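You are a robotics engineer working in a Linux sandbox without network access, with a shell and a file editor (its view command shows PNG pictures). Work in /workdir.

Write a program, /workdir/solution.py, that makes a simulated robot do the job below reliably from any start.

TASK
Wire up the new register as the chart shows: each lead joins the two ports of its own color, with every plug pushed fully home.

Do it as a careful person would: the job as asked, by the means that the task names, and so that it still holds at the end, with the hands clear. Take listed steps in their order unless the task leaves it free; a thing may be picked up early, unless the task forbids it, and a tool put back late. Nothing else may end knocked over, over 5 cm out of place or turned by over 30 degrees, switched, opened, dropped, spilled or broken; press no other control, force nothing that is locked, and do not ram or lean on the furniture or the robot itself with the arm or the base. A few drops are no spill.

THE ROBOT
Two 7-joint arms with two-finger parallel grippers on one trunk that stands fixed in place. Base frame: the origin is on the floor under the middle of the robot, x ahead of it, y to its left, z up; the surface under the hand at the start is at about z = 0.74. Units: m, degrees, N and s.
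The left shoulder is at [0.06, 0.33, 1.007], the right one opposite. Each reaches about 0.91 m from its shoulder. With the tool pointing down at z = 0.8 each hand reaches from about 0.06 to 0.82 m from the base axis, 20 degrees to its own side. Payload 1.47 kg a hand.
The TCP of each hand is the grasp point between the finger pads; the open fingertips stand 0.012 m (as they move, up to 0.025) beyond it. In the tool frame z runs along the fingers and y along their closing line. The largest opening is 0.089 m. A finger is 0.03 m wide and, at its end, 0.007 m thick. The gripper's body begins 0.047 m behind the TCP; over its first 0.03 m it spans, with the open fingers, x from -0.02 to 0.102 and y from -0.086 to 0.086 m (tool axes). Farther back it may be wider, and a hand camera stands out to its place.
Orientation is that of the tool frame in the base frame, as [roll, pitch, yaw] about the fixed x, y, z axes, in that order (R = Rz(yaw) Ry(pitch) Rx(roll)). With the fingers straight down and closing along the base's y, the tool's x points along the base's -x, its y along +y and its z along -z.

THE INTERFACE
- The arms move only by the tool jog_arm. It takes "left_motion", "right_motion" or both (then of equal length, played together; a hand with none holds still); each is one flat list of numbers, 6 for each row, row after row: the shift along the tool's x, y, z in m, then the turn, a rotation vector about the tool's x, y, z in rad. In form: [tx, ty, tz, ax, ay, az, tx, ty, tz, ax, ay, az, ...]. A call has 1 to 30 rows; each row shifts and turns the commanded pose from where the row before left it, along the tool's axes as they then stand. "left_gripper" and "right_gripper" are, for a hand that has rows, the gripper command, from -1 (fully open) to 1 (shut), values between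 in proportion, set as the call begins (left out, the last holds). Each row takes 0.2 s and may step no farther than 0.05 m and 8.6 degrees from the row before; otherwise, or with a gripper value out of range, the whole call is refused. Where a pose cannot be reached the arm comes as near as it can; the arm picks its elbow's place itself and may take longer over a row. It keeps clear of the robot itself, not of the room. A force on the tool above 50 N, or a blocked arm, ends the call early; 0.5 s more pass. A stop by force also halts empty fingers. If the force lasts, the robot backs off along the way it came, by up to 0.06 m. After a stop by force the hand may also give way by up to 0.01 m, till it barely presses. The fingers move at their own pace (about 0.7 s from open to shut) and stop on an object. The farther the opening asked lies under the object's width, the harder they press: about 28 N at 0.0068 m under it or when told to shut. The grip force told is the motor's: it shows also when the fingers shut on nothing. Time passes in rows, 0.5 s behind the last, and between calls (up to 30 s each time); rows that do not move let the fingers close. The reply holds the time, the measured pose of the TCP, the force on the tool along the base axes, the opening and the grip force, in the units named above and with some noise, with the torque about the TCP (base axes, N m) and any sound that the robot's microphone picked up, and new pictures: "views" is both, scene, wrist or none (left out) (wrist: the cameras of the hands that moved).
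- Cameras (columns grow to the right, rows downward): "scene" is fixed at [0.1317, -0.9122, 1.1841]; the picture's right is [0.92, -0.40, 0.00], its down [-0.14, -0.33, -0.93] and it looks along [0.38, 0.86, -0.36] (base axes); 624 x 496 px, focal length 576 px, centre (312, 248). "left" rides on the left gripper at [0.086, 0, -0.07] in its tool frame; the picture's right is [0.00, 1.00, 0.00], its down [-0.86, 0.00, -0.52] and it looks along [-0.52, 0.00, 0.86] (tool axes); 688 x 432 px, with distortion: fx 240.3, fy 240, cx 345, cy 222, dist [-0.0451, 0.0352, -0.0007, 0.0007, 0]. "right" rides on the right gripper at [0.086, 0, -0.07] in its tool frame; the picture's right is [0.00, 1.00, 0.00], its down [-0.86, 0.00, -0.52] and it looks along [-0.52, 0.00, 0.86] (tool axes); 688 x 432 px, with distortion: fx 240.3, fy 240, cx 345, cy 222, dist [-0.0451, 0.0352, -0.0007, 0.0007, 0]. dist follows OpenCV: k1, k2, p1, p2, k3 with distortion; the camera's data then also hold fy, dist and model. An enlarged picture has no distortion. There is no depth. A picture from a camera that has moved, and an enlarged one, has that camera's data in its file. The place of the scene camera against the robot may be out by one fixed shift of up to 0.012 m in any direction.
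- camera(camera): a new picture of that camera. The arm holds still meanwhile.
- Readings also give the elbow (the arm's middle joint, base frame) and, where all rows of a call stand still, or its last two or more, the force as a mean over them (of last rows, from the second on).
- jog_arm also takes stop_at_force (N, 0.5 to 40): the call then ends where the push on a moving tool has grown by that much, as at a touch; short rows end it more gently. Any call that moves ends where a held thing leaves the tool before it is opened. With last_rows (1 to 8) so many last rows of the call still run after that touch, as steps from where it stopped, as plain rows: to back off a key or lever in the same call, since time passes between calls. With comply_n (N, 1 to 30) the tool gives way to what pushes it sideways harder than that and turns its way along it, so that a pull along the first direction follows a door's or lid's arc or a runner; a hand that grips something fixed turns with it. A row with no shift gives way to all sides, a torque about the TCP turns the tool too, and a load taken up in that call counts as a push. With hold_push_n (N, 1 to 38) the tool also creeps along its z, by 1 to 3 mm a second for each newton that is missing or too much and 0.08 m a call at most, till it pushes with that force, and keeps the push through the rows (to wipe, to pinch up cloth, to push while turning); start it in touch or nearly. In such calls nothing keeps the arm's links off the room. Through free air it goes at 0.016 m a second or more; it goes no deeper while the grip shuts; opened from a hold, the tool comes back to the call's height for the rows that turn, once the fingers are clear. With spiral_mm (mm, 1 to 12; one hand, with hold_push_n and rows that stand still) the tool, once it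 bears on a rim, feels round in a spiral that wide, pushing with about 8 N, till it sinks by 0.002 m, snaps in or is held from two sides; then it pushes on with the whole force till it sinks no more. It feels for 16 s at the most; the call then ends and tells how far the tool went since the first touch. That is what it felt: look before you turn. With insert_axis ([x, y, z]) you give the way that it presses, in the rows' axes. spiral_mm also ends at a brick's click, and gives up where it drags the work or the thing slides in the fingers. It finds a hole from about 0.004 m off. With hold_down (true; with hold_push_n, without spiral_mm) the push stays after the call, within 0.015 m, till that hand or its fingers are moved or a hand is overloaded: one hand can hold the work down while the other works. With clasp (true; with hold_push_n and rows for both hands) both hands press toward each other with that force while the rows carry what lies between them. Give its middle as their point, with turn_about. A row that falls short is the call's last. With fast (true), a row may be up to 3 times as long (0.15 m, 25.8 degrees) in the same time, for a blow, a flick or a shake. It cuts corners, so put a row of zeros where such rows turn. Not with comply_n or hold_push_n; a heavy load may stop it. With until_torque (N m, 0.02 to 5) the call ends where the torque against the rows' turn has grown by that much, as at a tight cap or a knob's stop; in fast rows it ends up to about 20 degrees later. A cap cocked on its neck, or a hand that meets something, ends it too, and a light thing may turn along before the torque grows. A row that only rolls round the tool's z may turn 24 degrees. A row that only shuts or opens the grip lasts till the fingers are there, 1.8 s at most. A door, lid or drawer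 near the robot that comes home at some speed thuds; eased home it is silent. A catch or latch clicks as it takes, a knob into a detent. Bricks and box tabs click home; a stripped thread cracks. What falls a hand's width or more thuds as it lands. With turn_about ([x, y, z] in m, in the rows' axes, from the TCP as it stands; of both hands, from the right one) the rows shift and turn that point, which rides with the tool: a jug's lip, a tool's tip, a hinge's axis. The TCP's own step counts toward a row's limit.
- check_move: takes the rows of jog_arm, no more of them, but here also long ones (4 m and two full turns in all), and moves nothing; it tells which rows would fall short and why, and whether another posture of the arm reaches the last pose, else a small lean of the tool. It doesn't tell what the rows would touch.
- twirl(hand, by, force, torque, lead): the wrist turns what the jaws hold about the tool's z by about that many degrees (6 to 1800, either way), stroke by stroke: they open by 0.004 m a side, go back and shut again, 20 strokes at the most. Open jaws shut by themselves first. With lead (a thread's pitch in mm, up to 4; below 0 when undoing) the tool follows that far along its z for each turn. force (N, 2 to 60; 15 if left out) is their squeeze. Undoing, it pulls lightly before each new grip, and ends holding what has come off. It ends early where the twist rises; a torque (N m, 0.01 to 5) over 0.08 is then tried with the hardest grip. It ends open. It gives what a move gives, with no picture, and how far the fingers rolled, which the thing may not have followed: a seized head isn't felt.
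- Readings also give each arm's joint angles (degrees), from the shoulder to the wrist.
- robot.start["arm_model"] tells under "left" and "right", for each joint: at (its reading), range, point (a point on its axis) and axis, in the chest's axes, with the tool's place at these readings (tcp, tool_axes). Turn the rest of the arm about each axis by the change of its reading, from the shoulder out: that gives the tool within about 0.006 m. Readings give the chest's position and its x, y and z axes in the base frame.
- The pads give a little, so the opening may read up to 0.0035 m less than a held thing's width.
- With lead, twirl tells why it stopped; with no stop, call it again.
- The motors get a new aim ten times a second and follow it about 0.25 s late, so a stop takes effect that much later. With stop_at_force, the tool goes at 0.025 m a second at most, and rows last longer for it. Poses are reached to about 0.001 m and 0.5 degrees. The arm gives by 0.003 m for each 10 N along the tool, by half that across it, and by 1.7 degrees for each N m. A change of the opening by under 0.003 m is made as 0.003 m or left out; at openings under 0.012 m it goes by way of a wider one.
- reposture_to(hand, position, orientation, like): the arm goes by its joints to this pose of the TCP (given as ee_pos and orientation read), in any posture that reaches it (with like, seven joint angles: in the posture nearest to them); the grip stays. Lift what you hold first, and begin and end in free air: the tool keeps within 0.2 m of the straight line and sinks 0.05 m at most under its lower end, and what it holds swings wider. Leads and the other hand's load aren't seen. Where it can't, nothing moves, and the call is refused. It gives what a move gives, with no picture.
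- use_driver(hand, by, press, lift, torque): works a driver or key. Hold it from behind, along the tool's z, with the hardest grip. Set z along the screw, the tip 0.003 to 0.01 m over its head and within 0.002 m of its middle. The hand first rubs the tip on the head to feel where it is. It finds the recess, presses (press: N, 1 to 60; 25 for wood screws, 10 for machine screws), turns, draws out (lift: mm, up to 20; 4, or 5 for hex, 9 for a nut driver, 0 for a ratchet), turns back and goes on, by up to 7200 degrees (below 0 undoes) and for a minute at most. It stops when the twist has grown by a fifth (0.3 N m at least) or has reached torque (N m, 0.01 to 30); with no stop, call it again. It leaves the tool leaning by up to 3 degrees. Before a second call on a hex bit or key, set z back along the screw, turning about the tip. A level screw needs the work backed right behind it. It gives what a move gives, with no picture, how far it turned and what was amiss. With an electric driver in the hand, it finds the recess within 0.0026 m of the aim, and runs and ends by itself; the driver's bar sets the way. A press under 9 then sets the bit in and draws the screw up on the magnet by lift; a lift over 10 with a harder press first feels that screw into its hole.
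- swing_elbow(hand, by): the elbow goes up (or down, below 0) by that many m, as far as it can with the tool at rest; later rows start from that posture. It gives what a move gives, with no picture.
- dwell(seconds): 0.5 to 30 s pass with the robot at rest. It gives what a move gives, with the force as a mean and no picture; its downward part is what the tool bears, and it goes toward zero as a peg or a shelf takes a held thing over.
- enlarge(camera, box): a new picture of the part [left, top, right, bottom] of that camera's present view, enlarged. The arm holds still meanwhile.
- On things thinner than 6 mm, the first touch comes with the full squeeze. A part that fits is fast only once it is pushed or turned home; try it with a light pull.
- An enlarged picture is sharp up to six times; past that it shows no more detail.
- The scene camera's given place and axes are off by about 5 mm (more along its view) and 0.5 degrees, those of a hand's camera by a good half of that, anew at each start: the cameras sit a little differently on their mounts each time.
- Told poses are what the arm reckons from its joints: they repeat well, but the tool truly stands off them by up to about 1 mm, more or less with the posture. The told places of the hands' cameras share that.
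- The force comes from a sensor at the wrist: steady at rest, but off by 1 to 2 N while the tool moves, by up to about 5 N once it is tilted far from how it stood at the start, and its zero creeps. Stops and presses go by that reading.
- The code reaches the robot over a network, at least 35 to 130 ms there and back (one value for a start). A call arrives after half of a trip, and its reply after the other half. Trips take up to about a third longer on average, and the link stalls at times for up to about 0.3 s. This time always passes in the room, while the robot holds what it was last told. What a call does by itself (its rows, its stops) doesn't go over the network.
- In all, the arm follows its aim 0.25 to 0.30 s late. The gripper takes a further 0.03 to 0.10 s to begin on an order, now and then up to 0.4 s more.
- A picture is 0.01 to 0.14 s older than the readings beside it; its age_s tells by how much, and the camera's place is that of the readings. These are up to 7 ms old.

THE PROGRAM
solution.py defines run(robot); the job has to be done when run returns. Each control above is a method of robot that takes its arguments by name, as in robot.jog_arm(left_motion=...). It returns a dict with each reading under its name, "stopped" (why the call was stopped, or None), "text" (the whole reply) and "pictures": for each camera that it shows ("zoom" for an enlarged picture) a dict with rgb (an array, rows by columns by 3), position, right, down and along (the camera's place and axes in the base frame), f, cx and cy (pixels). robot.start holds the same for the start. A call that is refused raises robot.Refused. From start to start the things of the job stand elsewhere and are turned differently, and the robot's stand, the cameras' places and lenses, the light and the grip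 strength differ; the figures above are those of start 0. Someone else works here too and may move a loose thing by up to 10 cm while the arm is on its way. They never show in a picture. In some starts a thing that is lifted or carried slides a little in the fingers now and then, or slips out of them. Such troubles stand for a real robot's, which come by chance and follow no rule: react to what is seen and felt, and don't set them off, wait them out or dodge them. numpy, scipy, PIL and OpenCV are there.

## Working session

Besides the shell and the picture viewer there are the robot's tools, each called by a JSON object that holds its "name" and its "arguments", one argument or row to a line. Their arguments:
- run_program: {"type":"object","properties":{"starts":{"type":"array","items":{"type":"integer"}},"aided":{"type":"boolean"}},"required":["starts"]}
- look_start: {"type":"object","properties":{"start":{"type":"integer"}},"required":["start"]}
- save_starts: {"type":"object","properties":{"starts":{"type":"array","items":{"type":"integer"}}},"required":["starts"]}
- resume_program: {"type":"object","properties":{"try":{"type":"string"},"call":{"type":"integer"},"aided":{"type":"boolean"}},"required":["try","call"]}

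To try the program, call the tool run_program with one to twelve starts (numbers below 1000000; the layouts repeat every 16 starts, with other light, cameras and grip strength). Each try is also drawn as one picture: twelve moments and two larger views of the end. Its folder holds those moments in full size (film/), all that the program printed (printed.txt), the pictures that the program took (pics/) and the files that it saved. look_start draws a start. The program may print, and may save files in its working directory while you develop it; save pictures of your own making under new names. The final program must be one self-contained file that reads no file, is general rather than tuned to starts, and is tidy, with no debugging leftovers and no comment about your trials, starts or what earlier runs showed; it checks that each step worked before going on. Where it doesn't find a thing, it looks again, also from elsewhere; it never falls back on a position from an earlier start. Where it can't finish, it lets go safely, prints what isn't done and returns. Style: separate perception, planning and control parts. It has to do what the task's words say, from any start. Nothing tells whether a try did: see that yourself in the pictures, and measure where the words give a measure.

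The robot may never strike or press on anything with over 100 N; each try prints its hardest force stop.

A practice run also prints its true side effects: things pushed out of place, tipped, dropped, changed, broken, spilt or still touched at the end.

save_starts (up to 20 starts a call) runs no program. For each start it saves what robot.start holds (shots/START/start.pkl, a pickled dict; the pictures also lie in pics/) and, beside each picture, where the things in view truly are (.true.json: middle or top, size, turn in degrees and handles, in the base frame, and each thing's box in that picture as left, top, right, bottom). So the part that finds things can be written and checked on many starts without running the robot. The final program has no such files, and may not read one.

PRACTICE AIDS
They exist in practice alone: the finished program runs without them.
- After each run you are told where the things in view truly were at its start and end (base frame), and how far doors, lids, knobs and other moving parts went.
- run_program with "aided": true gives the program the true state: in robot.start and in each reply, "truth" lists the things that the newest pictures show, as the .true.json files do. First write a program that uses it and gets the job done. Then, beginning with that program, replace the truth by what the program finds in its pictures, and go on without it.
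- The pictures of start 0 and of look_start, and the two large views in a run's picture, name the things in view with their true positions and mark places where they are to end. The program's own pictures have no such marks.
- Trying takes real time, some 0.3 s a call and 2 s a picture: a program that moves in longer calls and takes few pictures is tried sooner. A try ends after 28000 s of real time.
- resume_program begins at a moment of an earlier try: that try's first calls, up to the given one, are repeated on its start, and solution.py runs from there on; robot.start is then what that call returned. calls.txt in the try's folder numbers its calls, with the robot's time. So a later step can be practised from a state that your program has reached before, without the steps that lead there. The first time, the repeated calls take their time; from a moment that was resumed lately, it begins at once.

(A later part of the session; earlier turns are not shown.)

{"name": "run_program", "arguments": {
  "starts": [240,242,243,245,246,247,248,249,250,254,255],
  "aided": true
}}

```text
start 240: the program ran to its end; ended at 1115 s after 634 calls; force stops 0; side effects: none; picture: runs/064_start240/film.png
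truly, at the start (base frame, m): white lead middle [0.402, 0.199, 0.743]; white plug middle [0.426, 0.032, 0.746], turned -166.0 degrees; white plug middle [0.451, 0.094, 0.746], turned -166.0 degrees; blue lead middle [0.531, -0.299, 0.743]; blue plug middle [0.492, -0.135, 0.745], turned 8.0 degrees; blue plug middle [0.537, -0.184, 0.745], turned 8.0 degrees; red lead middle [0.327, 0.037, 0.743]; red plug middle [0.344, -0.131, 0.745], turned -168.0 degrees; red plug middle [0.371, -0.07, 0.745], turned -168.0 degrees; green lead middle [0.405, -0.393, 0.743]; green plug middle [0.425, -0.226, 0.745], turned -13.0 degrees; green plug middle [0.45, -0.287, 0.745], turned -13.0 degrees; orange lead middle [0.493, 0.157, 0.743]; orange plug middle [0.526, -0.011, 0.747], turned -163.0 degrees; orange plug middle [0.548, 0.052, 0.747], turned -163.0 degrees; yellow lead middle [0.351, -0.403, 0.744]
truly, at the end (base frame, m): white lead middle [0.472, 0.174, 0.754]; white plug middle [0.584, 0.01, 0.776], turned -90.0 degrees; white plug middle [0.584, 0.325, 0.776], turned -90.0 degrees; blue lead middle [0.466, 0.083, 0.763]; blue plug middle [0.583, 0.235, 0.776], turned -90.0 degrees; blue plug middle [0.583, -0.034, 0.776], turned -90.0 degrees; red lead middle [0.454, 0.041, 0.754]; red plug middle [0.583, -0.078, 0.776], turned -90.0 degrees; red plug middle [0.583, 0.118, 0.776], turned -90.0 degrees; green lead middle [0.491, -0.275, 0.762]; green plug middle [0.583, -0.122, 0.776], turned -90.0 degrees; green plug middle [0.583, -0.305, 0.776], turned -90.0 degrees; orange lead middle [0.459, -0.274, 0.757]; orange plug middle [0.585, -0.415, 0.776], turned -90.0 degrees; orange plug middle [0.585, -0.166, 0.775], turned -90.0 degrees; yellow lead middle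 [0.485, -0.349, 0.782]
All leads are plugged in and pressed home.
clock 1114.3 calls 634

start 242: the program ran to its end; ended at 1097 s after 636 calls; force stops 0; side effects: none; picture: runs/064_start242/film.png
truly, at the start (base frame, m): white lead middle [0.498, 0.234, 0.743]; white plug middle [0.467, 0.062, 0.746], turned 175.0 degrees; white plug middle [0.509, 0.128, 0.746], turned 172.0 degrees; blue lead middle [0.547, -0.282, 0.743]; blue plug middle [0.545, -0.114, 0.745], turned -5.0 degrees; blue plug middle [0.579, -0.171, 0.745], turned -5.0 degrees; red lead middle [0.367, 0.131, 0.743]; red plug middle [0.387, -0.036, 0.745], turned -167.0 degrees; red plug middle [0.413, 0.025, 0.745], turned -167.0 degrees; green lead middle [0.455, -0.309, 0.743]; green plug middle [0.465, -0.14, 0.745], turned -9.0 degrees; green plug middle [0.495, -0.2, 0.745], turned -9.0 degrees; orange lead middle [0.549, 0.201, 0.744]; orange plug middle [0.537, 0.032, 0.747], turned -179.0 degrees; orange plug middle [0.575, 0.084, 0.747], turned -178.0 degrees; yellow lead middle [0.37, -0.316, 0.743]
truly, at the end (base frame, m): white lead middle [0.534, 0.214, 0.754]; white plug middle [0.634, 0.06, 0.776], turned -90.0 degrees; white plug middle [0.634, 0.375, 0.776], turned -90.0 degrees; blue lead middle [0.517, 0.154, 0.758]; blue plug middle [0.633, 0.285, 0.776], turned -90.0 degrees; blue plug middle [0.633, 0.016, 0.776], turned -90.0 degrees; red lead middle [0.505, 0.094, 0.753]; red plug middle [0.633, -0.028, 0.776], turned -90.0 degrees; red plug middle [0.633, 0.168, 0.776], turned -90.0 degrees; green lead middle [0.503, -0.186, 0.756]; green plug middle [0.633, -0.072, 0.776], turned -90.0 degrees; green plug middle [0.633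, -0.255, 0.776], turned -90.0 degrees; orange lead middle [0.508, -0.224, 0.753]; orange plug middle [0.635, -0.365, 0.776], turned -90.0 degrees; orange plug middle [0.635, -0.116, 0.776], turned -90.0 degrees; yellow lead middle [0.518, -0.321, 0.758]
All leads are plugged in and pressed home.
clock 1097.2 calls 636

start 243: the program ran to its end; ended at 1019 s after 574 calls; force stops 0; side effects: none; picture: runs/064_start243/film.png
truly, at the start (base frame, m): white lead middle [0.584, 0.041, 0.743]; white plug middle [0.507, -0.111, 0.746], turned 164.0 degrees; white plug middle [0.553, -0.065, 0.747], turned 150.0 degrees; blue lead middle [0.634, -0.375, 0.743]; blue plug middle [0.579, -0.218, 0.745], turned 20.0 degrees; blue plug middle [0.634, -0.256, 0.745], turned 20.0 degrees; red lead middle [0.41, 0.041, 0.742]; red plug middle [0.437, -0.125, 0.745], turned -165.0 degrees; red plug middle [0.461, -0.063, 0.745], turned -165.0 degrees; green lead middle [0.515, -0.47, 0.743]; green plug middle [0.51, -0.302, 0.745], turned -4.0 degrees; green plug middle [0.545, -0.358, 0.745], turned -4.0 degrees; orange lead middle [0.562, 0.092, 0.745]; orange plug middle [0.62, -0.065, 0.747], turned -150.0 degrees; orange plug middle [0.632, -0.006, 0.747], turned -157.0 degrees; yellow lead middle [0.451, -0.43, 0.743]
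truly, at the end (base frame, m): white lead middle [0.605, 0.05, 0.76]; white plug middle [0.684, -0.09, 0.776], turned 41.0 degrees; white plug middle [0.684, 0.225, 0.776], turned -90.0 degrees; blue lead middle [0.561, 0.005, 0.759]; blue plug middle [0.683, 0.135, 0.776], turned -90.0 degrees; blue plug middle [0.683, -0.134, 0.776], turned -90.0 degrees; red lead middle [0.556, -0.056, 0.752]; red plug middle [0.683, -0.178, 0.776], turned -90.0 degrees; red plug middle [0.683, 0.018, 0.776], turned -90.0 degrees; green lead middle [0.552, -0.333, 0.754]; green plug middle [0.683, -0.222, 0.776], turned -90.0 degrees; green plug middle [0.683, -0.405, 0.776], turned -90.0 degrees; orange lead middle [0.556, -0.382, 0.755]; orange plug middle [0.685, -0.515, 0.776], turned -90.0 degrees; orange plug middle [0.685, -0.266, 0.776], turned -90.0 degrees; yellow lead middle [0.57, -0.473, 0.757]
All leads are plugged in and pressed home.
clock 1018.9 calls 574

start 245: the program ran to its end; ended at 1124 s after 630 calls; force stops 0; side effects: none; picture: runs/064_start245/film.png
truly, at the start (base frame, m): white lead middle [0.455, 0.025, 0.743]; white plug middle [0.441, -0.137, 0.746], turned 171.0 degrees; white plug middle [0.488, -0.09, 0.746], turned 171.0 degrees; blue lead middle [0.519, -0.348, 0.743]; blue plug middle [0.5, -0.18, 0.745], turned 1.0 degrees; blue plug middle [0.54, -0.234, 0.745], turned 1.0 degrees; red lead middle [0.334, 0.128, 0.743]; red plug middle [0.352, -0.04, 0.745], turned -168.0 degrees; red plug middle [0.379, 0.021, 0.745], turned -168.0 degrees; green lead middle [0.425, -0.34, 0.743]; green plug middle [0.39, -0.175, 0.745], turned 6.0 degrees; green plug middle [0.434, -0.224, 0.745], turned 6.0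 degrees; orange lead middle [0.553, 0.16, 0.743]; orange plug middle [0.501, 0.005, 0.747], turned 155.0 degrees; orange plug middle [0.559, 0.037, 0.747], turned 155.0 degrees; yellow lead middle [0.373, -0.362, 0.743]
truly, at the end (base frame, m): white lead middle [0.471, 0.16, 0.758]; white plug middle [0.584, 0.01, 0.776], turned -90.0 degrees; white plug middle [0.584, 0.325, 0.776], turned -90.0 degrees; blue lead middle [0.472, 0.086, 0.763]; blue plug middle [0.583, 0.235, 0.776], turned -90.0 degrees; blue plug middle [0.583, -0.034, 0.775], turned -90.0 degrees; red lead middle [0.454, 0.04, 0.753]; red plug middle [0.583, -0.078, 0.776], turned -90.0 degrees; red plug middle [0.583, 0.118, 0.776], turned -90.0 degrees; green lead middle [0.453, -0.236, 0.754]; green plug middle [0.583, -0.122, 0.776], turned -90.0 degrees; green plug middle [0.583, -0.305, 0.776], turned -90.0 degrees; orange lead middle [0.456, -0.29, 0.755]; orange plug middle [0.585, -0.415, 0.776], turned -90.0 degrees; orange plug middle [0.585, -0.166, 0.776], turned -90.0 degrees; yellow lead middle [0.47, -0.373, 0.758]
orange lead: it was held back on the way; looking again.
All leads are plugged in and pressed home.
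clock 1124.2 calls 630

start 246: the program ran to its end; ended at 1165 s after 675 calls; force stops 0; side effects: none; picture: runs/064_start246/film.png
truly, at the start (base frame, m): white lead middle [0.48, 0.267, 0.743]; white plug middle [0.531, 0.106, 0.746], turned -156.0 degrees; white plug middle [0.546, 0.171, 0.746], turned -156.0 degrees; blue lead middle [0.628, -0.274, 0.743]; blue plug middle [0.593, -0.112, 0.745], turned 12.0 degrees; blue plug middle [0.643, -0.156, 0.745], turned 12.0 degrees; red lead middle [0.407, 0.231, 0.742]; red plug middle [0.456, 0.069, 0.745], turned -157.0 degrees; red plug middle [0.471, 0.134, 0.745], turned -157.0 degrees; green lead middle [0.459, -0.334, 0.743]; green plug middle [0.518, -0.176, 0.745], turned -26.0 degrees; green plug middle [0.529, -0.242, 0.745], turned -26.0 degrees; orange lead middle [0.611, 0.144, 0.743]; orange plug middle [0.561, -0.019, 0.747], turned 169.0 degrees; orange plug middle [0.61, 0.026, 0.747], turned 169.0 degrees; yellow lead middle [0.406, -0.257, 0.742]
truly, at the end (base frame, m): white lead middle [0.572, 0.224, 0.754]; white plug middle [0.684, 0.06, 0.776], turned -90.0 degrees; white plug middle [0.684, 0.375, 0.776], turned -90.0 degrees; blue lead middle [0.56, 0.143, 0.759]; blue plug middle [0.683, 0.285, 0.776], turned -90.0 degrees; blue plug middle [0.683, 0.016, 0.776], turned -90.0 degrees; red lead middle [0.554, 0.089, 0.754]; red plug middle [0.683, -0.028, 0.776], turned -90.0 degrees; red plug middle [0.683, 0.168, 0.776], turned -90.0 degrees; green lead middle [0.554, -0.185, 0.753]; green plug middle [0.683, -0.072, 0.776], turned -90.0 degrees; green plug middle [0.683, -0.255, 0.776], turned -90.0 degrees; orange lead middle [0.564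, -0.246, 0.757]; orange plug middle [0.685, -0.365, 0.776], turned -90.0 degrees; orange plug middle [0.685, -0.116, 0.776], turned -90.0 degrees; yellow lead middle [0.57, -0.312, 0.756]
orange lead: a finger came down on something; looking again.
orange lead: a finger came down on something; looking again.
orange lead: a finger came down on something; looking again.
orange lead: a finger came down on something; looking again.
orange lead: a finger came down on something; looking again.
orange lead: a finger came down on something; looking again.
orange lead: a finger came down on something; looking again.
white lead: it was held back on the way; looking again.
All leads are plugged in and pressed home.
clock 1164.3 calls 675

start 247: the program ran to its end; ended at 960 s after 545 calls; force stops 0; side effects: none; picture: runs/064_start247/film.png
truly, at the start (base frame, m): white lead middle [0.355, 0.015, 0.743]; white plug middle [0.375, -0.151, 0.746], turned -170.0 degrees; white plug middle [0.401, -0.094, 0.746], turned -166.0 degrees; blue lead middle [0.549, -0.261, 0.743]; blue plug middle [0.463, -0.123, 0.745], turned 36.0 degrees; blue plug middle [0.527, -0.144, 0.745], turned 36.0 degrees; red lead middle [0.285, 0.119, 0.736]; red plug middle [0.336, -0.04, 0.745], turned -158.0 degrees; red plug middle [0.352, 0.024, 0.746], turned -155.0 degrees; green lead middle [0.47, -0.387, 0.743]; green plug middle [0.39, -0.239, 0.745], turned 23.0 degrees; green plug middle [0.447, -0.274, 0.745], turned 23.0 degrees; orange lead middle [0.542, 0.1, 0.743]; orange plug middle [0.513, -0.068, 0.747], turned 176.0 degrees; orange plug middle [0.556, -0.017, 0.747], turned 176.0 degrees; yellow lead middle [0.365, -0.457, 0.743]
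truly, at the end (base frame, m): white lead middle [0.471, 0.12, 0.754]; white plug middle [0.584, -0.04, 0.776], turned -90.0 degrees; white plug middle [0.584, 0.275, 0.776], turned -90.0 degrees; blue lead middle [0.469, 0.055, 0.757]; blue plug middle [0.583, 0.185, 0.776], turned -90.0 degrees; blue plug middle [0.583, -0.084, 0.776], turned -90.0 degrees; red lead middle [0.454, -0.009, 0.754]; red plug middle [0.583, -0.128, 0.776], turned -90.0 degrees; red plug middle [0.583, 0.068, 0.776], turned -90.0 degrees; green lead middle [0.453, -0.286, 0.755]; green plug middle [0.583, -0.172, 0.776], turned -90.0 degrees; green plug middle [0.583, -0.355, 0.776], turned -90.0 degrees; orange lead middle [0.458, -0.331, 0.755]; orange plug middle [0.585, -0.465, 0.776], turned -90.0 degrees; orange plug middle [0.585, -0.216, 0.776], turned -90.0 degrees; yellow lead middle [0.47, -0.423, 0.758]
All leads are plugged in and pressed home.
clock 960.3 calls 545

start 248: the program ran to its end; ended at 1145 s after 626 calls; force stops 0; side effects: none; picture: runs/064_start248/film.png
truly, at the start (base frame, m): white lead middle [0.457, 0.093, 0.743]; white plug middle [0.389, -0.061, 0.746], turned 162.0 degrees; white plug middle [0.442, -0.022, 0.746], turned 162.0 degrees; blue lead middle [0.504, -0.37, 0.743]; blue plug middle [0.486, -0.203, 0.745], turned 0.0 degrees; blue plug middle [0.525, -0.256, 0.745], turned 0.0 degrees; red lead middle [0.345, 0.127, 0.743]; red plug middle [0.343, -0.042, 0.745], turned -175.0 degrees; red plug middle [0.377, 0.015, 0.745], turned -175.0 degrees; green lead middle [0.478, -0.247, 0.743]; green plug middle [0.488, -0.081, 0.745], turned -4.0 degrees; green plug middle [0.524, -0.138, 0.745],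 turned -4.0 degrees; orange lead middle [0.54, 0.17, 0.743]; orange plug middle [0.502, 0.003, 0.747], turned 173.0 degrees; orange plug middle [0.547, 0.052, 0.747], turned 173.0 degrees; yellow lead middle [0.326, -0.334, 0.743]
truly, at the end (base frame, m): white lead middle [0.485, 0.168, 0.758]; white plug middle [0.584, 0.01, 0.776], turned -90.0 degrees; white plug middle [0.584, 0.325, 0.776], turned -90.0 degrees; blue lead middle [0.462, 0.086, 0.758]; blue plug middle [0.583, 0.235, 0.776], turned -90.0 degrees; blue plug middle [0.583, -0.034, 0.776], turned -90.0 degrees; red lead middle [0.453, 0.041, 0.753]; red plug middle [0.583, -0.078, 0.776], turned -90.0 degrees; red plug middle [0.583, 0.118, 0.775], turned -90.0 degrees; green lead middle [0.451, -0.222, 0.752]; green plug middle [0.583, -0.122, 0.775], turned -90.0 degrees; green plug middle [0.583, -0.305, 0.776], turned -90.0 degrees; orange lead middle [0.457, -0.28, 0.756]; orange plug middle [0.585, -0.415, 0.776], turned -90.0 degrees; orange plug middle [0.585, -0.166, 0.776], turned -90.0 degrees; yellow lead middle [0.47, -0.373, 0.756]
orange lead: a finger came down on something; looking again.
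All leads are plugged in and pressed home.
clock 1144.5 calls 626

start 249: the program ran to its end; ended at 1068 s after 588 calls; force stops 0; side effects: none; picture: runs/064_start249/film.png
truly, at the start (base frame, m): white lead middle [0.448, 0.19, 0.744]; white plug middle [0.433, 0.023, 0.746], turned -175.0 degrees; white plug middle [0.472, 0.077, 0.747], turned 178.0 degrees; blue lead middle [0.478, -0.266, 0.743]; blue plug middle [0.486, -0.097, 0.745], turned -23.0 degrees; blue plug middle [0.501, -0.162, 0.745], turned -23.0 degrees; red lead middle [0.358, 0.135, 0.743]; red plug middle [0.341, -0.033, 0.745], turned 180.0 degrees; red plug middle [0.38, 0.021, 0.745], turned 180.0 degrees; green lead middle [0.433, -0.304, 0.743]; green plug middle [0.414, -0.136, 0.745], turned 1.0 degrees; green plug middle [0.454, -0.19, 0.745], turned 1.0 degrees; orange lead middle [0.488, 0.155, 0.743]; orange plug middle [0.531, -0.008, 0.747], turned -161.0 degrees; orange plug middle [0.548, 0.051, 0.747], turned -159.0 degrees; yellow lead middle [0.323, -0.327, 0.743]
truly, at the end (base frame, m): white lead middle [0.474, 0.172, 0.754]; white plug middle [0.584, 0.01, 0.776], turned -90.0 degrees; white plug middle [0.584, 0.325, 0.776], turned -90.0 degrees; blue lead middle [0.466, 0.079, 0.757]; blue plug middle [0.583, 0.235, 0.776], turned -90.0 degrees; blue plug middle [0.583, -0.034, 0.776], turned -90.0 degrees; red lead middle [0.454, 0.04, 0.754]; red plug middle [0.583, -0.078, 0.776], turned -90.0 degrees; red plug middle [0.583, 0.118, 0.776], turned -90.0 degrees; green lead middle [0.461, -0.198, 0.756]; green plug middle [0.583, -0.305, 0.776], turned -90.0 degrees; green plug middle [0.583, -0.122, 0.776], turned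 -90.0 degrees; orange lead middle [0.457, -0.28, 0.754]; orange plug middle [0.585, -0.415, 0.776], turned -90.0 degrees; orange plug middle [0.585, -0.166, 0.776], turned -90.0 degrees; yellow lead middle [0.47, -0.372, 0.757]
All leads are plugged in and pressed home.
clock 1067.4 calls 588

start 250: the program ran to its end; ended at 1281 s after 703 calls; force stops 0; side effects: none; picture: runs/064_start250/film.png
truly, at the start (base frame, m): white lead middle [0.411, 0.015, 0.745]; white plug middle [0.473, -0.134, 0.746], turned -161.0 degrees; white plug middle [0.478, -0.085, 0.746], turned -152.0 degrees; blue lead middle [0.568, -0.502, 0.743]; blue plug middle [0.557, -0.334, 0.745], turned -2.0 degrees; blue plug middle [0.594, -0.389, 0.745], turned -2.0 degrees; red lead middle [0.379, -0.012, 0.744]; red plug middle [0.368, -0.181, 0.745], turned -178.0 degrees; red plug middle [0.404, -0.125, 0.745], turned -176.0 degrees; green lead middle [0.475, -0.419, 0.743]; green plug middle [0.465, -0.251, 0.745], turned 2.0 degrees; green plug middle [0.498, -0.305, 0.745], turned -7.0 degrees; orange lead middle [0.574, 0.108, 0.743]; orange plug middle [0.576, -0.063, 0.747], turned -173.0 degrees; orange plug middle [0.608, -0.005, 0.747], turned -173.0 degrees; yellow lead middle [0.375, -0.435, 0.743]
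truly, at the end (base frame, m): white lead middle [0.559, 0.076, 0.759]; white plug middle [0.634, -0.09, 0.776], turned -90.0 degrees; white plug middle [0.634, 0.225, 0.775], turned -90.0 degrees; blue lead middle [0.524, -0.04, 0.76]; blue plug middle [0.633, 0.135, 0.776], turned -90.0 degrees; blue plug middle [0.633, -0.134, 0.775], turned -90.0 degrees; red lead middle [0.51, -0.049, 0.759]; red plug middle [0.633, -0.178, 0.776], turned -90.0 degrees; red plug middle [0.633, 0.018, 0.776], turned -90.0 degrees; green lead middle [0.503, -0.338, 0.757]; green plug middle [0.633, -0.222, 0.776], turned -90.0 degrees; green plug middle [0.633, -0.405, 0.776], turned -90.0 degrees; orange lead middle [0.508, -0.381, 0.755]; orange plug middle [0.635, -0.515, 0.776], turned -90.0 degrees; orange plug middle [0.635, -0.266, 0.776], turned -90.0 degrees; yellow lead middle [0.52, -0.472, 0.757]
orange lead: it was held back on the way; looking again.
orange lead: the plug lies on its side; looking again.
orange lead: a finger came down on something; looking again.
green lead: the plug did not go in; looking again.
All leads are plugged in and pressed home.
clock 1280.7 calls 703

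start 254: the program ran to its end; ended at 1038 s after 590 calls; force stops 0; side effects: none; picture: runs/064_start254/film.png
truly, at the start (base frame, m): white lead middle [0.388, 0.17, 0.743]; white plug middle [0.423, 0.005, 0.746], turned -162.0 degrees; white plug middle [0.443, 0.069, 0.746], turned -162.0 degrees; blue lead middle [0.46, -0.339, 0.743]; blue plug middle [0.511, -0.178, 0.745], turned -24.0 degrees; blue plug middle [0.525, -0.243, 0.745], turned -24.0 degrees; red lead middle [0.303, 0.182, 0.742]; red plug middle [0.346, 0.018, 0.745], turned -159.0 degrees; red plug middle [0.363, 0.083, 0.745], turned -159.0 degrees; green lead middle [0.354, -0.29, 0.743]; green plug middle [0.407, -0.132, 0.745], turned -21.0 degrees; green plug middle [0.423, -0.193, 0.745], turned -24.0 degrees; orange lead middle [0.51, 0.091, 0.743]; orange plug middle [0.479, -0.077, 0.747], turned 175.0 degrees; orange plug middle [0.522, -0.026, 0.747], turned 175.0 degrees; yellow lead middle [0.342, -0.374, 0.744]
truly, at the end (base frame, m): white lead middle [0.471, 0.165, 0.756]; white plug middle [0.584, 0.01, 0.776], turned -90.0 degrees; white plug middle [0.584, 0.325, 0.776], turned -90.0 degrees; blue lead middle [0.467, 0.103, 0.758]; blue plug middle [0.583, 0.235, 0.776], turned -90.0 degrees; blue plug middle [0.583, -0.034, 0.776], turned -90.0 degrees; red lead middle [0.455, 0.041, 0.753]; red plug middle [0.583, -0.078, 0.776], turned -90.0 degrees; red plug middle [0.583, 0.118, 0.776], turned -90.0 degrees; green lead middle [0.455, -0.24, 0.752]; green plug middle [0.583, -0.122, 0.776], turned -90.0 degrees; green plug middle [0.583, -0.305, 0.776], turned -90.0 degrees; orange lead middle [0.459, -0.276, 0.755]; orange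 plug middle [0.585, -0.415, 0.776], turned -90.0 degrees; orange plug middle [0.585, -0.166, 0.776], turned -90.0 degrees; yellow lead middle [0.484, -0.358, 0.761]
yellow lead: the fingers did not get a clean hold; looking again.
All leads are plugged in and pressed home.
clock 1038.0 calls 590

start 255: the program ran to its end; ended at 1099 s after 630 calls; force stops 0; side effects: none; picture: runs/064_start255/film.png
truly, at the start (base frame, m): white lead middle [0.419, 0.14, 0.743]; white plug middle [0.442, -0.027, 0.746], turned -166.0 degrees; white plug middle [0.467, 0.035, 0.746], turned -166.0 degrees; blue lead middle [0.519, -0.421, 0.743]; blue plug middle [0.504, -0.253, 0.745], turned -1.0 degrees; blue plug middle [0.542, -0.308, 0.745], turned -1.0 degrees; red lead middle [0.346, 0.054, 0.743]; red plug middle [0.332, -0.114, 0.745], turned -179.0 degrees; red plug middle [0.37, -0.059, 0.745], turned -179.0 degrees; green lead middle [0.415, -0.338, 0.743]; green plug middle [0.398, -0.17, 0.745], turned -12.0 degrees; green plug middle [0.425, -0.23, 0.745], turned -12.0 degrees; orange lead middle [0.534, 0.018, 0.743]; orange plug middle [0.525, -0.152, 0.747], turned -177.0 degrees; orange plug middle [0.562, -0.096, 0.747], turned -177.0 degrees; yellow lead middle [0.371, -0.399, 0.743]
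truly, at the end (base frame, m): white lead middle [0.473, 0.122, 0.755]; white plug middle [0.584, -0.04, 0.776], turned -90.0 degrees; white plug middle [0.584, 0.275, 0.776], turned -90.0 degrees; blue lead middle [0.462, 0.041, 0.757]; blue plug middle [0.583, 0.185, 0.776], turned -90.0 degrees; blue plug middle [0.583, -0.084, 0.776], turned -90.0 degrees; red lead middle [0.454, -0.011, 0.753]; red plug middle [0.583, -0.128, 0.776], turned -90.0 degrees; red plug middle [0.583, 0.068, 0.775], turned -90.0 degrees; green lead middle [0.457, -0.297, 0.755]; green plug middle [0.583, -0.172, 0.775], turned -90.0 degrees; green plug middle [0.583, -0.355, 0.776], turned -90.0 degrees; orange lead middle [0.459, -0.329, 0.754]; orange plug middle [0.585, -0.465, 0.776], turned -90.0 degrees; orange plug middle [0.585, -0.216, 0.776], turned -90.0 degrees; yellow lead middle [0.47, -0.423, 0.758]
All leads are plugged in and pressed home.
clock 1099.1 calls 630
```

```bash
cd /workdir; python dev/rs.py 064; grep -n "choose_job\|SETBACK" runs/064_start246/log.txt | cut -c1-170 | head -40
```

```text
240 Y W R Gmc G [5]BT B Omc OT Omc [10]O<20> W R Y G<-20>
242 Y<-30> G R W BT [5]B OT<-20> Omc O W<30> [10]R Ymc Y<60> Gmc G
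243 Y R G W Bm [5]BT<20> B OT Omc O [10]Y W<20> R G<20>
245 R G W Y BT [5]B OT!back OT<-30> Omc Omc [10]O<-20> W<20> R Y G
246 Y W R G Bm [5]BT B OT Omc!down Omc!down [10]Omc!down Omc!down Omc!down Omc!down Omc!down [15]O<80> W<-20>!back Y G R [20]W<20>
247 Y G W R BT [5]B OT<70> O<20> W Y [10]R G
248 Y R G W Bmc [5]BT B<50> OT<-20> Omc!down Omc [10]O W<-20> R Y G
249 Y R W G BT [5]B Omc OT Omc O<-20> [10]Y W<-20> R G<60>
250 Y<20> G R W Bm [5]BT B OT<40>!back OT<30> O<30>!side [10]Omrc!down Omr O Y W [15]R G!in G<-20>
254 R Y G W BT [5]B<20> OT O W R [10]G Ymc Y<70>!hold Y
255 R G Y W Bm [5]BT B<-20> OT<40> Omc O [10]Y G2 W<-30> R
16:choose_job: right yellow[462.0, -155.0]h72 body[460.0, -160.0] s0 t5 e0 c0.00 -> Insertion [684.0, -473.0]h0 turns -108 -72 cost 0.28 (2.5s)
61:choose_job: left white[545.0, 170.0]h-67 body[543.0, 175.0] s0 t5 e0 c0.00 -> Insertion [684.0, 374.0]h0 turns 113 67 cost 0.41 (2.2s)
106:choose_job: left red[471.0, 134.0]h-67 body[469.0, 138.0] s0 t5 e0 c0.00 -> Insertion [684.0, 167.0]h0 turns 113 67 cost 0.69 (2.1s)
150:choose_job: right green[529.0, -241.0]h64 body[526.0, -245.0] s0 t5 e0 c0.00 -> Insertion [684.0, -257.0]h0 turns -116 -64 cost 0.58 (1.8s)
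199:choose_job: right blue[593.0, -110.0]h101 body[594.0, -115.0] s0 t0 e0 c0.00 -> PlugMove [510.0, -50.0]h101 turns -79 -0 cost 0.02 (1.7s)
219:choose_job: left blue[509.0, -57.0]h98 body[509.0, -62.0] s0 t5 e0 c0.00 -> Tow [684.0, 284.0]h0 turns -82 -98 cost 0.18 (1.4s)
266:choose_job: right blue[599.0, -62.0]h-55 body[596.0, -58.0] s0 t5 e0 c0.00 -> Insertion [684.0, 16.0]h0 turns 125 55 cost 0.50 (1.5s)
309:choose_job: right orange[561.0, -18.0]h-100 body[562.0, -13.0] s0 t5 e0 c0.00 -> Tow [684.0, -367.0]h0 turns 80 100 cost 0.17 (1.4s)
355:choose_job: right orange[499.0, -157.0]h57 CABLE[461.0, -220.0] s0 t0 rev e0 c1.27 -> PlugMove [585.0, -37.0]h17 turns 61 -40 cost 0.02 (1.4s)
362:take_hold: SETBACK a finger came down on something
365:do_job: SETBACK a finger came down on something
375:choose_job: right orange[499.0, -157.0]h58 CABLE[468.0, -210.0] s0 t0 rev e0 c1.21 -> PlugMove [585.0, -37.0]h18 turns 64 -41 cost 0.02 (1.3s)
382:take_hold: SETBACK a finger came down on something
385:do_job: SETBACK a finger came down on something
395:choose_job: right orange[501.0, -157.0]h61 CABLE[457.0, -238.0] s0 t0 rev e0 c1.79 -> PlugMove [585.0, -37.0]h18 turns 57 -43 cost 0.02 (1.4s)
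403:take_hold: SETBACK a finger came down on something
406:do_job: SETBACK a finger came down on something
416:choose_job: right orange[501.0, -157.0]h62 CABLE[447.0, -253.0] s0 t0 rev e0 c2.11 -> PlugMove [610.0, -37.0]h19 turns 58 -43 cost 0.22 (1.4s)
424:take_hold: SETBACK a finger came down on something
427:do_job: SETBACK a finger came down on something
437:choose_job: right orange[501.0, -157.0]h60 CABLE[471.0, -212.0] s0 t0 rev e0 c2.48 -> PlugMove [585.0, -37.0]h18 turns 66 -42 cost 0.02 (1.4s)
444:take_hold: SETBACK a finger came down on something
447:do_job: SETBACK a finger came down on something
458:choose_job: right orange[502.0, -157.0]h64 CABLE[460.0, -239.0] s0 t0 rev e0 c2.96 -> PlugMove [585.0, -37.0]h19 turns 57 -45 cost 0.02 (1.2s)
467:take_hold: SETBACK a finger came down on something
470:do_job: SETBACK a finger came down on something
480:choose_job: right orange[502.0, -158.0]h63 CABLE[469.0, -224.0] s0 t0 rev e0 c2.81 -> PlugMove [585.0, -38.0]h19 turns 62 -44 cost 0.02 (1.4s)
489:take_hold: SETBACK a finger came down on something
492:do_job: SETBACK a finger came down on something
502:choose_job: right orange[503.0, -158.0]h66 body[501.0, -162.0] s0 t5 e80 c3.97 -> Insertion [684.0, -116.0]h0 turns -114 -66 cost 0.75 (1.4s)
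548:choose_job: right white[532.0, 106.0]h-71 body[530.0, 110.0] s0 t5 e-20 c0.64 -> Insertion [684.0, 60.0]h0 turns 109 71 cost 0.65 (0.9s)
569:do_job: SETBACK it was held back on the way
576:choose_job: right yellow[451.0, -103.0]h118 body[454.0, -108.0] s0 t5 e0 c0.00 -> Insertion [684.0, -162.0]h0 turns -62 -118 cost 0.65 (0.9s)
621:choose_job: right green[538.0, -149.0]h45 body[534.0, -153.0] s0 t5 e0 c0.00 -> Insertion [684.0, -75.0]h0 turns 225 -45 cost 0.61 (0.8s)
664:choose_job: right red[454.0, 65.0]h-80 body[454.0, 70.0] s0 t5 e0 c0.00 -> Insertion [684.0, -31.0]h0 turns 100 80 cost 0.32 (0.4s)
710:choose_job: right white[537.0, 126.0]h-77 body[536.0, 131.0] s0 t5 e0 c0.00 -> Insertion [684.0, 60.0]h0 turns 103 77 cost 0.64 (0.2s)
```

```bash
cd /workdir && sed -n 1,400p src/40_plan.py
```

```text
# ----------------------------------------------------------------------------
# Planning: poses and paths of the hand
# ----------------------------------------------------------------------------

DOWN = np.diag([-1.0, 1.0, -1.0])   # fingers down, the camera behind them
HOVER = 0.065                       # the height of the last look and of carrying
LANE = 0.10                         # this far from the devices the hand can turn freely
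HIGH_CARRY = 0.22                   # a lead's second plug goes this high, so that its loop sweeps nothing
FIRST_TOW = np.array([-0.20, -0.03, 0.28])  # the far end of a tow: before, beyond and above the port
SECOND_TOW = np.array([-0.32, 0.03, 0.28])
STAND_OFF = 0.038                   # how far before its seat a plug is lined up
DRAW = 0.05                         # how far a plug is pulled out by its cable before it is lifted
GRIP_SETBACK = 0.005                # the fingers' middle behind that of the body
SPARE_OPENING = 0.010


def camera_pose(place, heading, tilt):
    """The tool's pose that puts its camera at this place. A tilt above zero lets it look farther ahead."""
    R = turn("z", heading) @ turn("y", -tilt) @ DOWN
    return Pose(np.asarray(place) - R @ CAMERA_PLACE, R)


def overview_pose(row, side, shift=(0.0, 0.0)):
    """The pose from which a hand sees its half of the table, with its wrist in the middle of its range."""
    place = row.apply([shift[0] - 0.135, OUTWARD[side] * (0.27 + shift[1]), 0.36])
    return camera_pose(place, row.yaw + 180, -16)


def parking_pose(side):
    return Pose(SHOULDERS[side] + (0.26, 0.17 * OUTWARD[side], 0), turn("z", 180) @ DOWN)


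def hand_points(opening):
    """The hand's outermost points, in the tool's frame; the first four are the fingers' ends."""
    finger, knuckle = opening / 2 + FINGER_THICKNESS, 0.054 + 0.36 * opening
    corners = [(0.015, finger, FINGER_END), (-0.015, finger, FINGER_END), (0.02, knuckle, -0.045),
               (-0.02, knuckle, -0.045), (-0.02, knuckle, -0.075), (0.02, knuckle, -0.075), (-0.038, 0.04, -0.077),
               (-0.053, 0.03, -0.083), (-0.053, 0.03, -0.12), (0.11, 0.03, -0.06), (0.11, 0.03, -0.11)]
    return np.array([(x, sign * y, z) for x, y, z in corners for sign in (1, -1)])


def is_clear(row, tool, opening):
    """Whether the hand keeps off the devices and their feet."""
    depth, _, height = row.local(tool.apply(hand_points(opening))).T
    in_device = [(depth > back - 0.005) & (height < top + 0.003) for back, top in DEVICE_STEPS]
    return not np.any(in_device) and np.all(depth[:4] < -0.014)


def is_over_table(row, place):
    x, y, _ = row.local(place)
    return x > -TABLE_DEPTH - 0.005 and abs(y) < TABLE_HALF_LENGTH - 0.01


def resting_on_table(tool, opening, rise):
    """This pose, raised or lowered till the hand's lowest point is so far over the table."""
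    return tool.moved((TABLE_Z + rise - tool.apply(hand_points(opening))[:, 2].min()) * Z)


def protrusion(held):
    """How far the body of a plug, given in the tool's frame, stands out before the fingers' ends."""
    return HALF_BODY - held.local(hand_points(0)[:4])[:, 0].max()


def backed_off(tool, distance):
    return tool.moved(-distance * tool.R[:, 2])


def in_lane(row, tool, distance=LANE):
    """This pose, drawn back from the devices to at least that distance."""
    return tool.moved(-max(row.local(tool.p)[0] + distance, 0) * row.R[:, 0])


def swing(start, end, degrees, pivot=None):
    """Poses from start to end that turn the way round that is nearest to so many degrees.

    They lie on a straight line or, with a pivot that they pass on the inside of the turn, on an arc about it.
    """
    degrees += wrap(end.yaw - start.yaw - degrees)
    shares = np.linspace(0, 1, 6)[1:]
    places = start.p + shares[:, None] * (end.p - start.p)
    if pivot is not None:
        first, last = (complex(*(pose.p - pivot)[:2]) for pose in (start, end))
        arc = np.angle(last / first)
        if arc * degrees > 0:
            spokes = (abs(first) + shares * (abs(last) - abs(first))) * np.exp(1j * (np.angle(first) + shares * arc))
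            places[:, :2] = pivot[:2] + np.c_[spokes.real, spokes.imag]
    return [Pose(place, end.turned((share - 1) * degrees).R) for place, share in zip(places, shares)]


@dataclass
class Grip:
    """Where and how the hand takes a plug or, if `piece` holds some of its points, a cable."""
    spot: Pose                  # its x runs along the plug or the cable, toward the tip
    width: float
    piece: np.ndarray = None
    way: float = 0.0            # along the cable, from the plug's collar
    tilt: float = 0.0           # the hand leans back by this much
    skew: float = 0.0           # and is turned against the plug by this much
    is_reversed: bool = False   # the camera is on the tip's side
    is_square: bool = False     # the fingers shut along the devices' fronts, however the plug lies
    rise: float = 0.0005        # of the fingers' ends over the table
    spare: float = SPARE_OPENING
    entry: float = 0.0          # the fingers come down so far ahead, and push crossing cables off as they slide in
    backing_cost: float = 0.2   # of an entry from behind, which leaves the lead on top of those cables
    cost: float = 0.0

    @property
    def is_on_cable(self):
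        return self.piece is not None

    @property
    def opening(self):
        return self.width + self.spare + 1.6 * FINGER_HALF_WIDTH * np.tan(np.radians(abs(self.skew)))

    @property
    def tool(self):
        R = self.spot.R @ turn("z", self.skew + 180 * self.is_reversed) @ turn("y", -self.tilt) @ DOWN
        return resting_on_table(Pose(self.spot.p - (FINGER_END - 0.004) * R[:, 2], R), self.opening, self.rise)

    @property
    def slide(self):
        return self.entry * self.spot.R[:, 0]

    def is_near(self, other):
        is_alike = self.is_on_cable == other.is_on_cable and self.is_square == other.is_square
        return is_alike and np.linalg.norm(self.spot.p - other.spot.p) < 0.012


@dataclass
class PlugMove:
    """A plug's way from `start` to a better place on the table. The other jobs are variations of it."""
    plug: Plug
    grip: Grip
    start: Pose
    target: Pose
    carrying_turn: float
    side: str = None
    reaching_turn: float = 0.0  # of the hand, from the overview to the grip
    cost: float = 0.0
    pivot: np.ndarray = None    # the lead's bend, which stays put if the plug goes round it
    rise: float = 0.0           # of the way, over the usual height of carrying

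    @property
    def ends_in_port(self):
        return isinstance(self, (Insertion, Handover))

    @property
    def gripped(self):
        """The plug's pose once the fingers are shut and have turned it their way."""
        return self.start.turned(self.grip.skew, self.grip.spot.p)

    @property
    def held(self):
        """What is carried, in the tool's frame."""
        return self.grip.tool.inverse() @ self.gripped

    def approach_path(self, row, start):
        """From high over the table to the hover over the grip."""
        hover = self.grip.tool.moved(HOVER * Z)
        return swing(start, in_lane(row, hover.moved(0.04 * Z), 0.14), self.reaching_turn) + [hover]

    def lifting_path(self, start):
        """From the grip to the height of carrying. A plug that is covered is first drawn free."""
        if self.grip.entry:
            drawn = start.moved(0.012 * Z + self.grip.slide + 0.025 * unit(self.grip.slide))
            return [start.moved(0.003 * Z), drawn, drawn.at_height(start.p[2] + HOVER)]
        if not (self.grip.is_on_cable or self.grip.is_square):
            return [start.moved(HOVER * Z)]
        drawn = start.moved(0.01 * Z - DRAW * self.grip.spot.R[:, 0])
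        return [start.moved(0.008 * Z), drawn, drawn.moved(0.02 * Z)]

    def carrying_path(self, row, lifted, end):
        """Over the other leads and down."""
        above = end.at_height(max(lifted.p[2], end.p[2]))
        first, last = in_lane(row, lifted), in_lane(row, above)
        across = [first, *(in_lane(row, pose) for pose in swing(first, last, self.carrying_turn, self.pivot))]
        return [*(pose.moved(self.rise * Z) for pose in across), last, above, end]

    def end_pose(self, held):
        return resting_on_table(self.target @ held.inverse(), self.grip.opening, max(self.grip.rise, 0) / 4 + 0.002)

    def farthest_pose(self, end):
        return end

    def key_poses(self):
        """The poses that ask most of the arm, each with the turn that is made from the grip on."""
        return [(self.grip.tool, 0), (self.end_pose(self.held), self.carrying_turn)]

    def paths(self, row, starts):
        """The whole way of each hand, with some turn to spare at the grip and at the target."""
        tool, end, idle = self.grip.tool, self.end_pose(self.held), other_side(self.side)
        lifting, spare = self.lifting_path(tool), 4 * np.sign(self.reaching_turn + np.array([0, self.carrying_turn]))
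        path = [*self.approach_path(row, starts[self.side]), tool.turned(spare[0]), *lifting,
                *self.carrying_path(row, lifting[-1], end), self.farthest_pose(end).turned(spare[1])]
        return {self.side: path, idle: [parking_pose(idle)]}


@dataclass
class Insertion(PlugMove):
    """A plug's way into its port."""
    port: Port = None

    def end_pose(self, held):
        return self.target.ahead(-STAND_OFF) @ held.inverse()

    def farthest_pose(self, end):
        return end.moved((STAND_OFF + 0.015) * self.target.R[:, 0])


@dataclass
class Tow(Insertion):
    """The way of a stray lead's first plug: up and past its port, to draw the lead out from under the others."""

    reach: np.ndarray = None

    def far_end(self, end):
        """The pose at which the hand turns back, and its turn against the pose at the port."""
        onward = -np.sign(self.port.pose.local(self.start.p)[1])
        return Pose(self.port.pose.apply(self.reach * (1, onward, 1)), end.turned(60 * onward).R), 60 * onward

    def carrying_path(self, row, lifted, end):
        far, turned = self.far_end(end)
        first, above = in_lane(row, lifted), end.at_height(lifted.p[2])
        out, back = swing(first, far, self.carrying_turn + turned), swing(far, in_lane(row, above), -turned)
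        return [first, *out, *back, above, end]

    def key_poses(self):
        far, turned = self.far_end(self.end_pose(self.held))
        return [(far, self.carrying_turn + turned), *super().key_poses()]


@dataclass
class Handover(PlugMove):
    """The way of a plug that lies on its side to where the other hand takes it by its flanks, for the `onward` job.

    The hands meet at a right angle, each leaning to its own side.
    """
    onward: Insertion = None

    def end_pose(self, held):
        return self.target @ held.inverse()

    def taking_path(self, start, plug):
        """The other hand's way to the plug that is held out at this pose."""
        tool = plug.rolled(90 * OUTWARD[self.side]) @ self.onward.held.inverse()
        beside = Pose(tool.p - 0.11 * OUTWARD[self.side] * Y, self.onward.grip.tool.R)
        return [*swing(start, beside, self.onward.reaching_turn), backed_off(tool, 0.05), tool]

    def paths(self, row, starts):
        giving, end = super().paths(row, starts)[self.side], self.end_pose(self.held)
        leaving = [end, backed_off(end, 0.1), Pose(parking_pose(self.side).p, self.grip.tool.R)]
        parking, at_port = parking_pose(self.onward.side), self.onward.end_pose(self.onward.held)
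        *approach, tool = self.taking_path(parking, end @ self.held)
        taking = [parking] * (len(giving) - len(approach)) + approach + [tool] * len(leaving)
        plugging = [tool.moved(HOVER * Z), at_port.moved(2 * HOVER * Z), self.onward.farthest_pose(at_port)]
        return {self.side: giving + leaving, self.onward.side: taking + plugging}


@dataclass
class Haul(PlugMove):
    """The way of a cable whose plug hangs over the table's edge: up and in, to bring the plug onto the table."""

    def lifting_path(self, start):
        return [start.moved(0.008 * Z), start.moved(0.04 * Z)]

    def carrying_path(self, row, lifted, end):
        return [end.moved(HIGH_CARRY * Z), end]


def stretch(side, tool):
    """How near a pose is to the end of the arm's reach; from 1 on it is beyond it."""
    return max(0, (np.linalg.norm(tool.p - 0.25 * tool.R[:, 2] - SHOULDERS[side]) - 0.60) / 0.15)


def strain(side, tool, turned):
    """The same, for the arm's reach and the wrist's range, if the hand has turned so far from the overview."""
    wrist = abs(azimuth(tool.p - 0.25 * tool.R[:, 2] - SHOULDERS[side]) - 12 * OUTWARD[side] - turned)
    return max(stretch(side, tool), (wrist - 165) / 75)


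def with_hands(row, job):
    """A job as either hand could do it, the easiest way first, but for what is plainly out of reach."""
    poses, jobs = job.key_poses(), []
    nearest = wrap(job.grip.tool.yaw - row.yaw)
    for side, reaching in itertools.product(SIDES, (nearest, nearest - np.copysign(360, nearest))):
        effort = max(strain(side, pose, reaching + turned) for pose, turned in poses)
        if effort < 1:
            cost = effort + 10 * max(effort - 0.7, 0) + abs(reaching) / 1000
            jobs.append(replace(job, side=side, reaching_turn=reaching, cost=cost))
    if jobs and is_clear(row, poses[-1][0], job.grip.opening):
        yield from sorted(jobs, key=lambda job: job.cost)


# ----------------------------------------------------------------------------
# Planning: grips
# ----------------------------------------------------------------------------

SKEW = 16
ENTRIES = (0, *np.arange(0.02, 0.085, 0.01), *-np.arange(0.02, 0.065, 0.01))
BLOCKED = 7.0           # a grip that costs this much for what lies in its way is not tried


def finger_area(grip, z, first=0.0, last=0.0, margin=0.0):
    """Points at this height that the open fingers cover on their way between two places ahead of the grip."""
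    reach = FINGER_HALF_WIDTH + margin
    along = np.arange(min(first, last) - reach, max(first, last) + reach + 0.004, 0.002)
    beside = np.arange(grip.width / 2 + 0.002, grip.opening / 2 + FINGER_THICKNESS + margin, 0.0015)
    return grip.spot.at_height(TABLE_Z).apply(grid(along, np.r_[beside, -beside], z))


def obstruction(plug, grip):
    """The cost of what lies where the fingers come down, across what they are to grip, and between the two."""
    table, landing = plug.table, grip.spot.at_height(TABLE_Z).moved(grip.slide)
    foreign, clutter = (table.others[plug.colour], table.clutter) if grip.is_on_cable else surroundings(plug)

    def plugs_in(area):
        return np.mean(np.minimum(table.at(clutter, area), table.at(table.bodies, area)) > 0.5)

    along, span = np.arange(-FINGER_HALF_WIDTH, FINGER_HALF_WIDTH + 0.004, 0.002), grip.opening / 2 + FINGER_THICKNESS
    between = grid(along, np.linspace(-0.4, 0.4, 5) * grip.width, CABLE if grip.is_on_cable else plug.section[1])
    cost = 6 * table.share(clutter, finger_area(grip, CABLE / 2, grip.entry, grip.entry))
    cost += min(80 * plugs_in(finger_area(grip, 2 * CABLE, grip.entry, grip.entry, 0.002)), 3)
    cost += min(30 * plugs_in(finger_area(grip, 2 * CABLE, grip.entry, grip.entry, 0.010)), 0.8)
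    cost += 25 * table.share(foreign, landing.apply(between))
    cost += 25 * table.overhung(landing.apply(grid(along, np.linspace(-span, span, 21))), plug.colour)
    if not grip.entry:
        return cost + 1.5 * (not grip.is_on_cable and may_scoop(plug))
    cost += 6 * table.share(clutter, finger_area(grip, 3 * CABLE, grip.entry, grip.entry))
    cost += 40 * plugs_in(finger_area(grip, 2 * CABLE, grip.entry))
    cost += BLOCKED * table.is_at_seated_plug(finger_area(grip, 0, grip.entry))
    return cost + 0.3 + 7 * abs(grip.entry) + grip.backing_cost * (grip.entry < 0) + 0.3 * is_hemmed_in(plug, grip)


def may_scoop(plug):
    """Whether another lead may pass over a plug's front end, and be lifted with it."""
    nose = np.arange(HALF_BODY - 0.006, HALF_BODY + SHAPES[plug.colour].tip + 0.003, 0.002)
    above = np.array([grid(nose, np.linspace(-0.014, 0.014, 5), z) for z in np.linspace(0.008, PORT_Z - TABLE_Z, 5)])
    return plug.table.share(surroundings(plug)[0], plug.pose.at_height(TABLE_Z).apply(above)) > 0.025


def is_hemmed_in(plug, grip):
    """Whether a cable shows where the fingers end up."""
    return plug.table.share(surroundings(plug)[1], finger_area(grip, CABLE / 2)) > 0.04


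def best_entry(row, plug, grip):
    """The grip with its easiest entry, and the cost of what lies in the way of that."""
    entries = [replace(grip, entry=entry) for entry in ((0,) if grip.is_on_cable else ENTRIES)]
    costs = [obstruction(plug, entry) if has_room(row, entry) else BLOCKED for entry in entries]
    return entries[np.argmin(costs)], min(costs)


def has_room(row, grip):
    shifts = [slide + rise * Z for slide in (0, grip.slide) for rise in (0, 0.03, HOVER)]
    return all(is_clear(row, grip.tool.moved(shift), grip.opening) for shift in shifts)


def skewed(row, grip):
    """The grip, turned more squarely to the devices if these leave the hand no room."""
    if grip.is_on_cable or has_room(row.ahead(-0.003), grip):
        return grip
    heading = wrap(2 * (grip.spot.yaw - row.yaw)) / 2
    return replace(grip, skew=-np.clip(heading, -SKEW, SKEW), cost=grip.cost + 0.4)


def body_grip(plug, **style):
    return Grip(plug.pose.ahead(-GRIP_SETBACK), SHAPES[plug.colour].width, **style)


def cable_grips(cable, index, cost):
    """The two grips at a point of a cable, wide enough for its bend there."""
    bend = (sag(cable, index, 2) + sag(cable, index, 3)) / 2
    grip = Grip(cable_pose(cable, index).moved(bend / 2), CABLE + 0.003 + np.linalg.norm(bend),
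                cable[max(index - 6, 0):index + 7], index * CABLE_STEP, rise=-0.0015, cost=cost)
    return [grip, replace(grip, is_reversed=True)]


def inserting_grips(plug, **style):
    if plug.is_hidden or plug.on_side:
        return []
    cost = 2.5 * rests_on_cable(plug)
    return [body_grip(plug, tilt=5, cost=cost, **style), body_grip(plug, tilt=13, cost=cost + 0.4, **style)]


def passing_grips(plug):
    """Grips on the front end of a plug that lies on its side."""
    if plug.is_hidden or not plug.on_side:
        return []
    grip = Grip(plug.pose.ahead(0.021), plug.section[0], spare=1.5 * SPARE_OPENING)
    return [replace(grip, is_reversed=True), replace(grip, cost=0.2)]


def cramped_grips(row, plug):
    """Further grips for a plug that lies near the devices."""
    depth, heading = -row.local(plug.pose.p)[0], plug.pose.R[:, 0] @ row.R
    spot = Pose(plug.pose.p, row.R).ahead(-max(GRIP_SETBACK, 0.034 - depth))
    span = np.dot(np.abs(heading[:2]), (plug.section[0], 2 * HALF_BODY + SHAPES[plug.colour].tip + COLLAR))
    leaning = [body_grip(plug, tilt=13, is_reversed=is_reversed, cost=0.6) for is_reversed in (False, True)]
```

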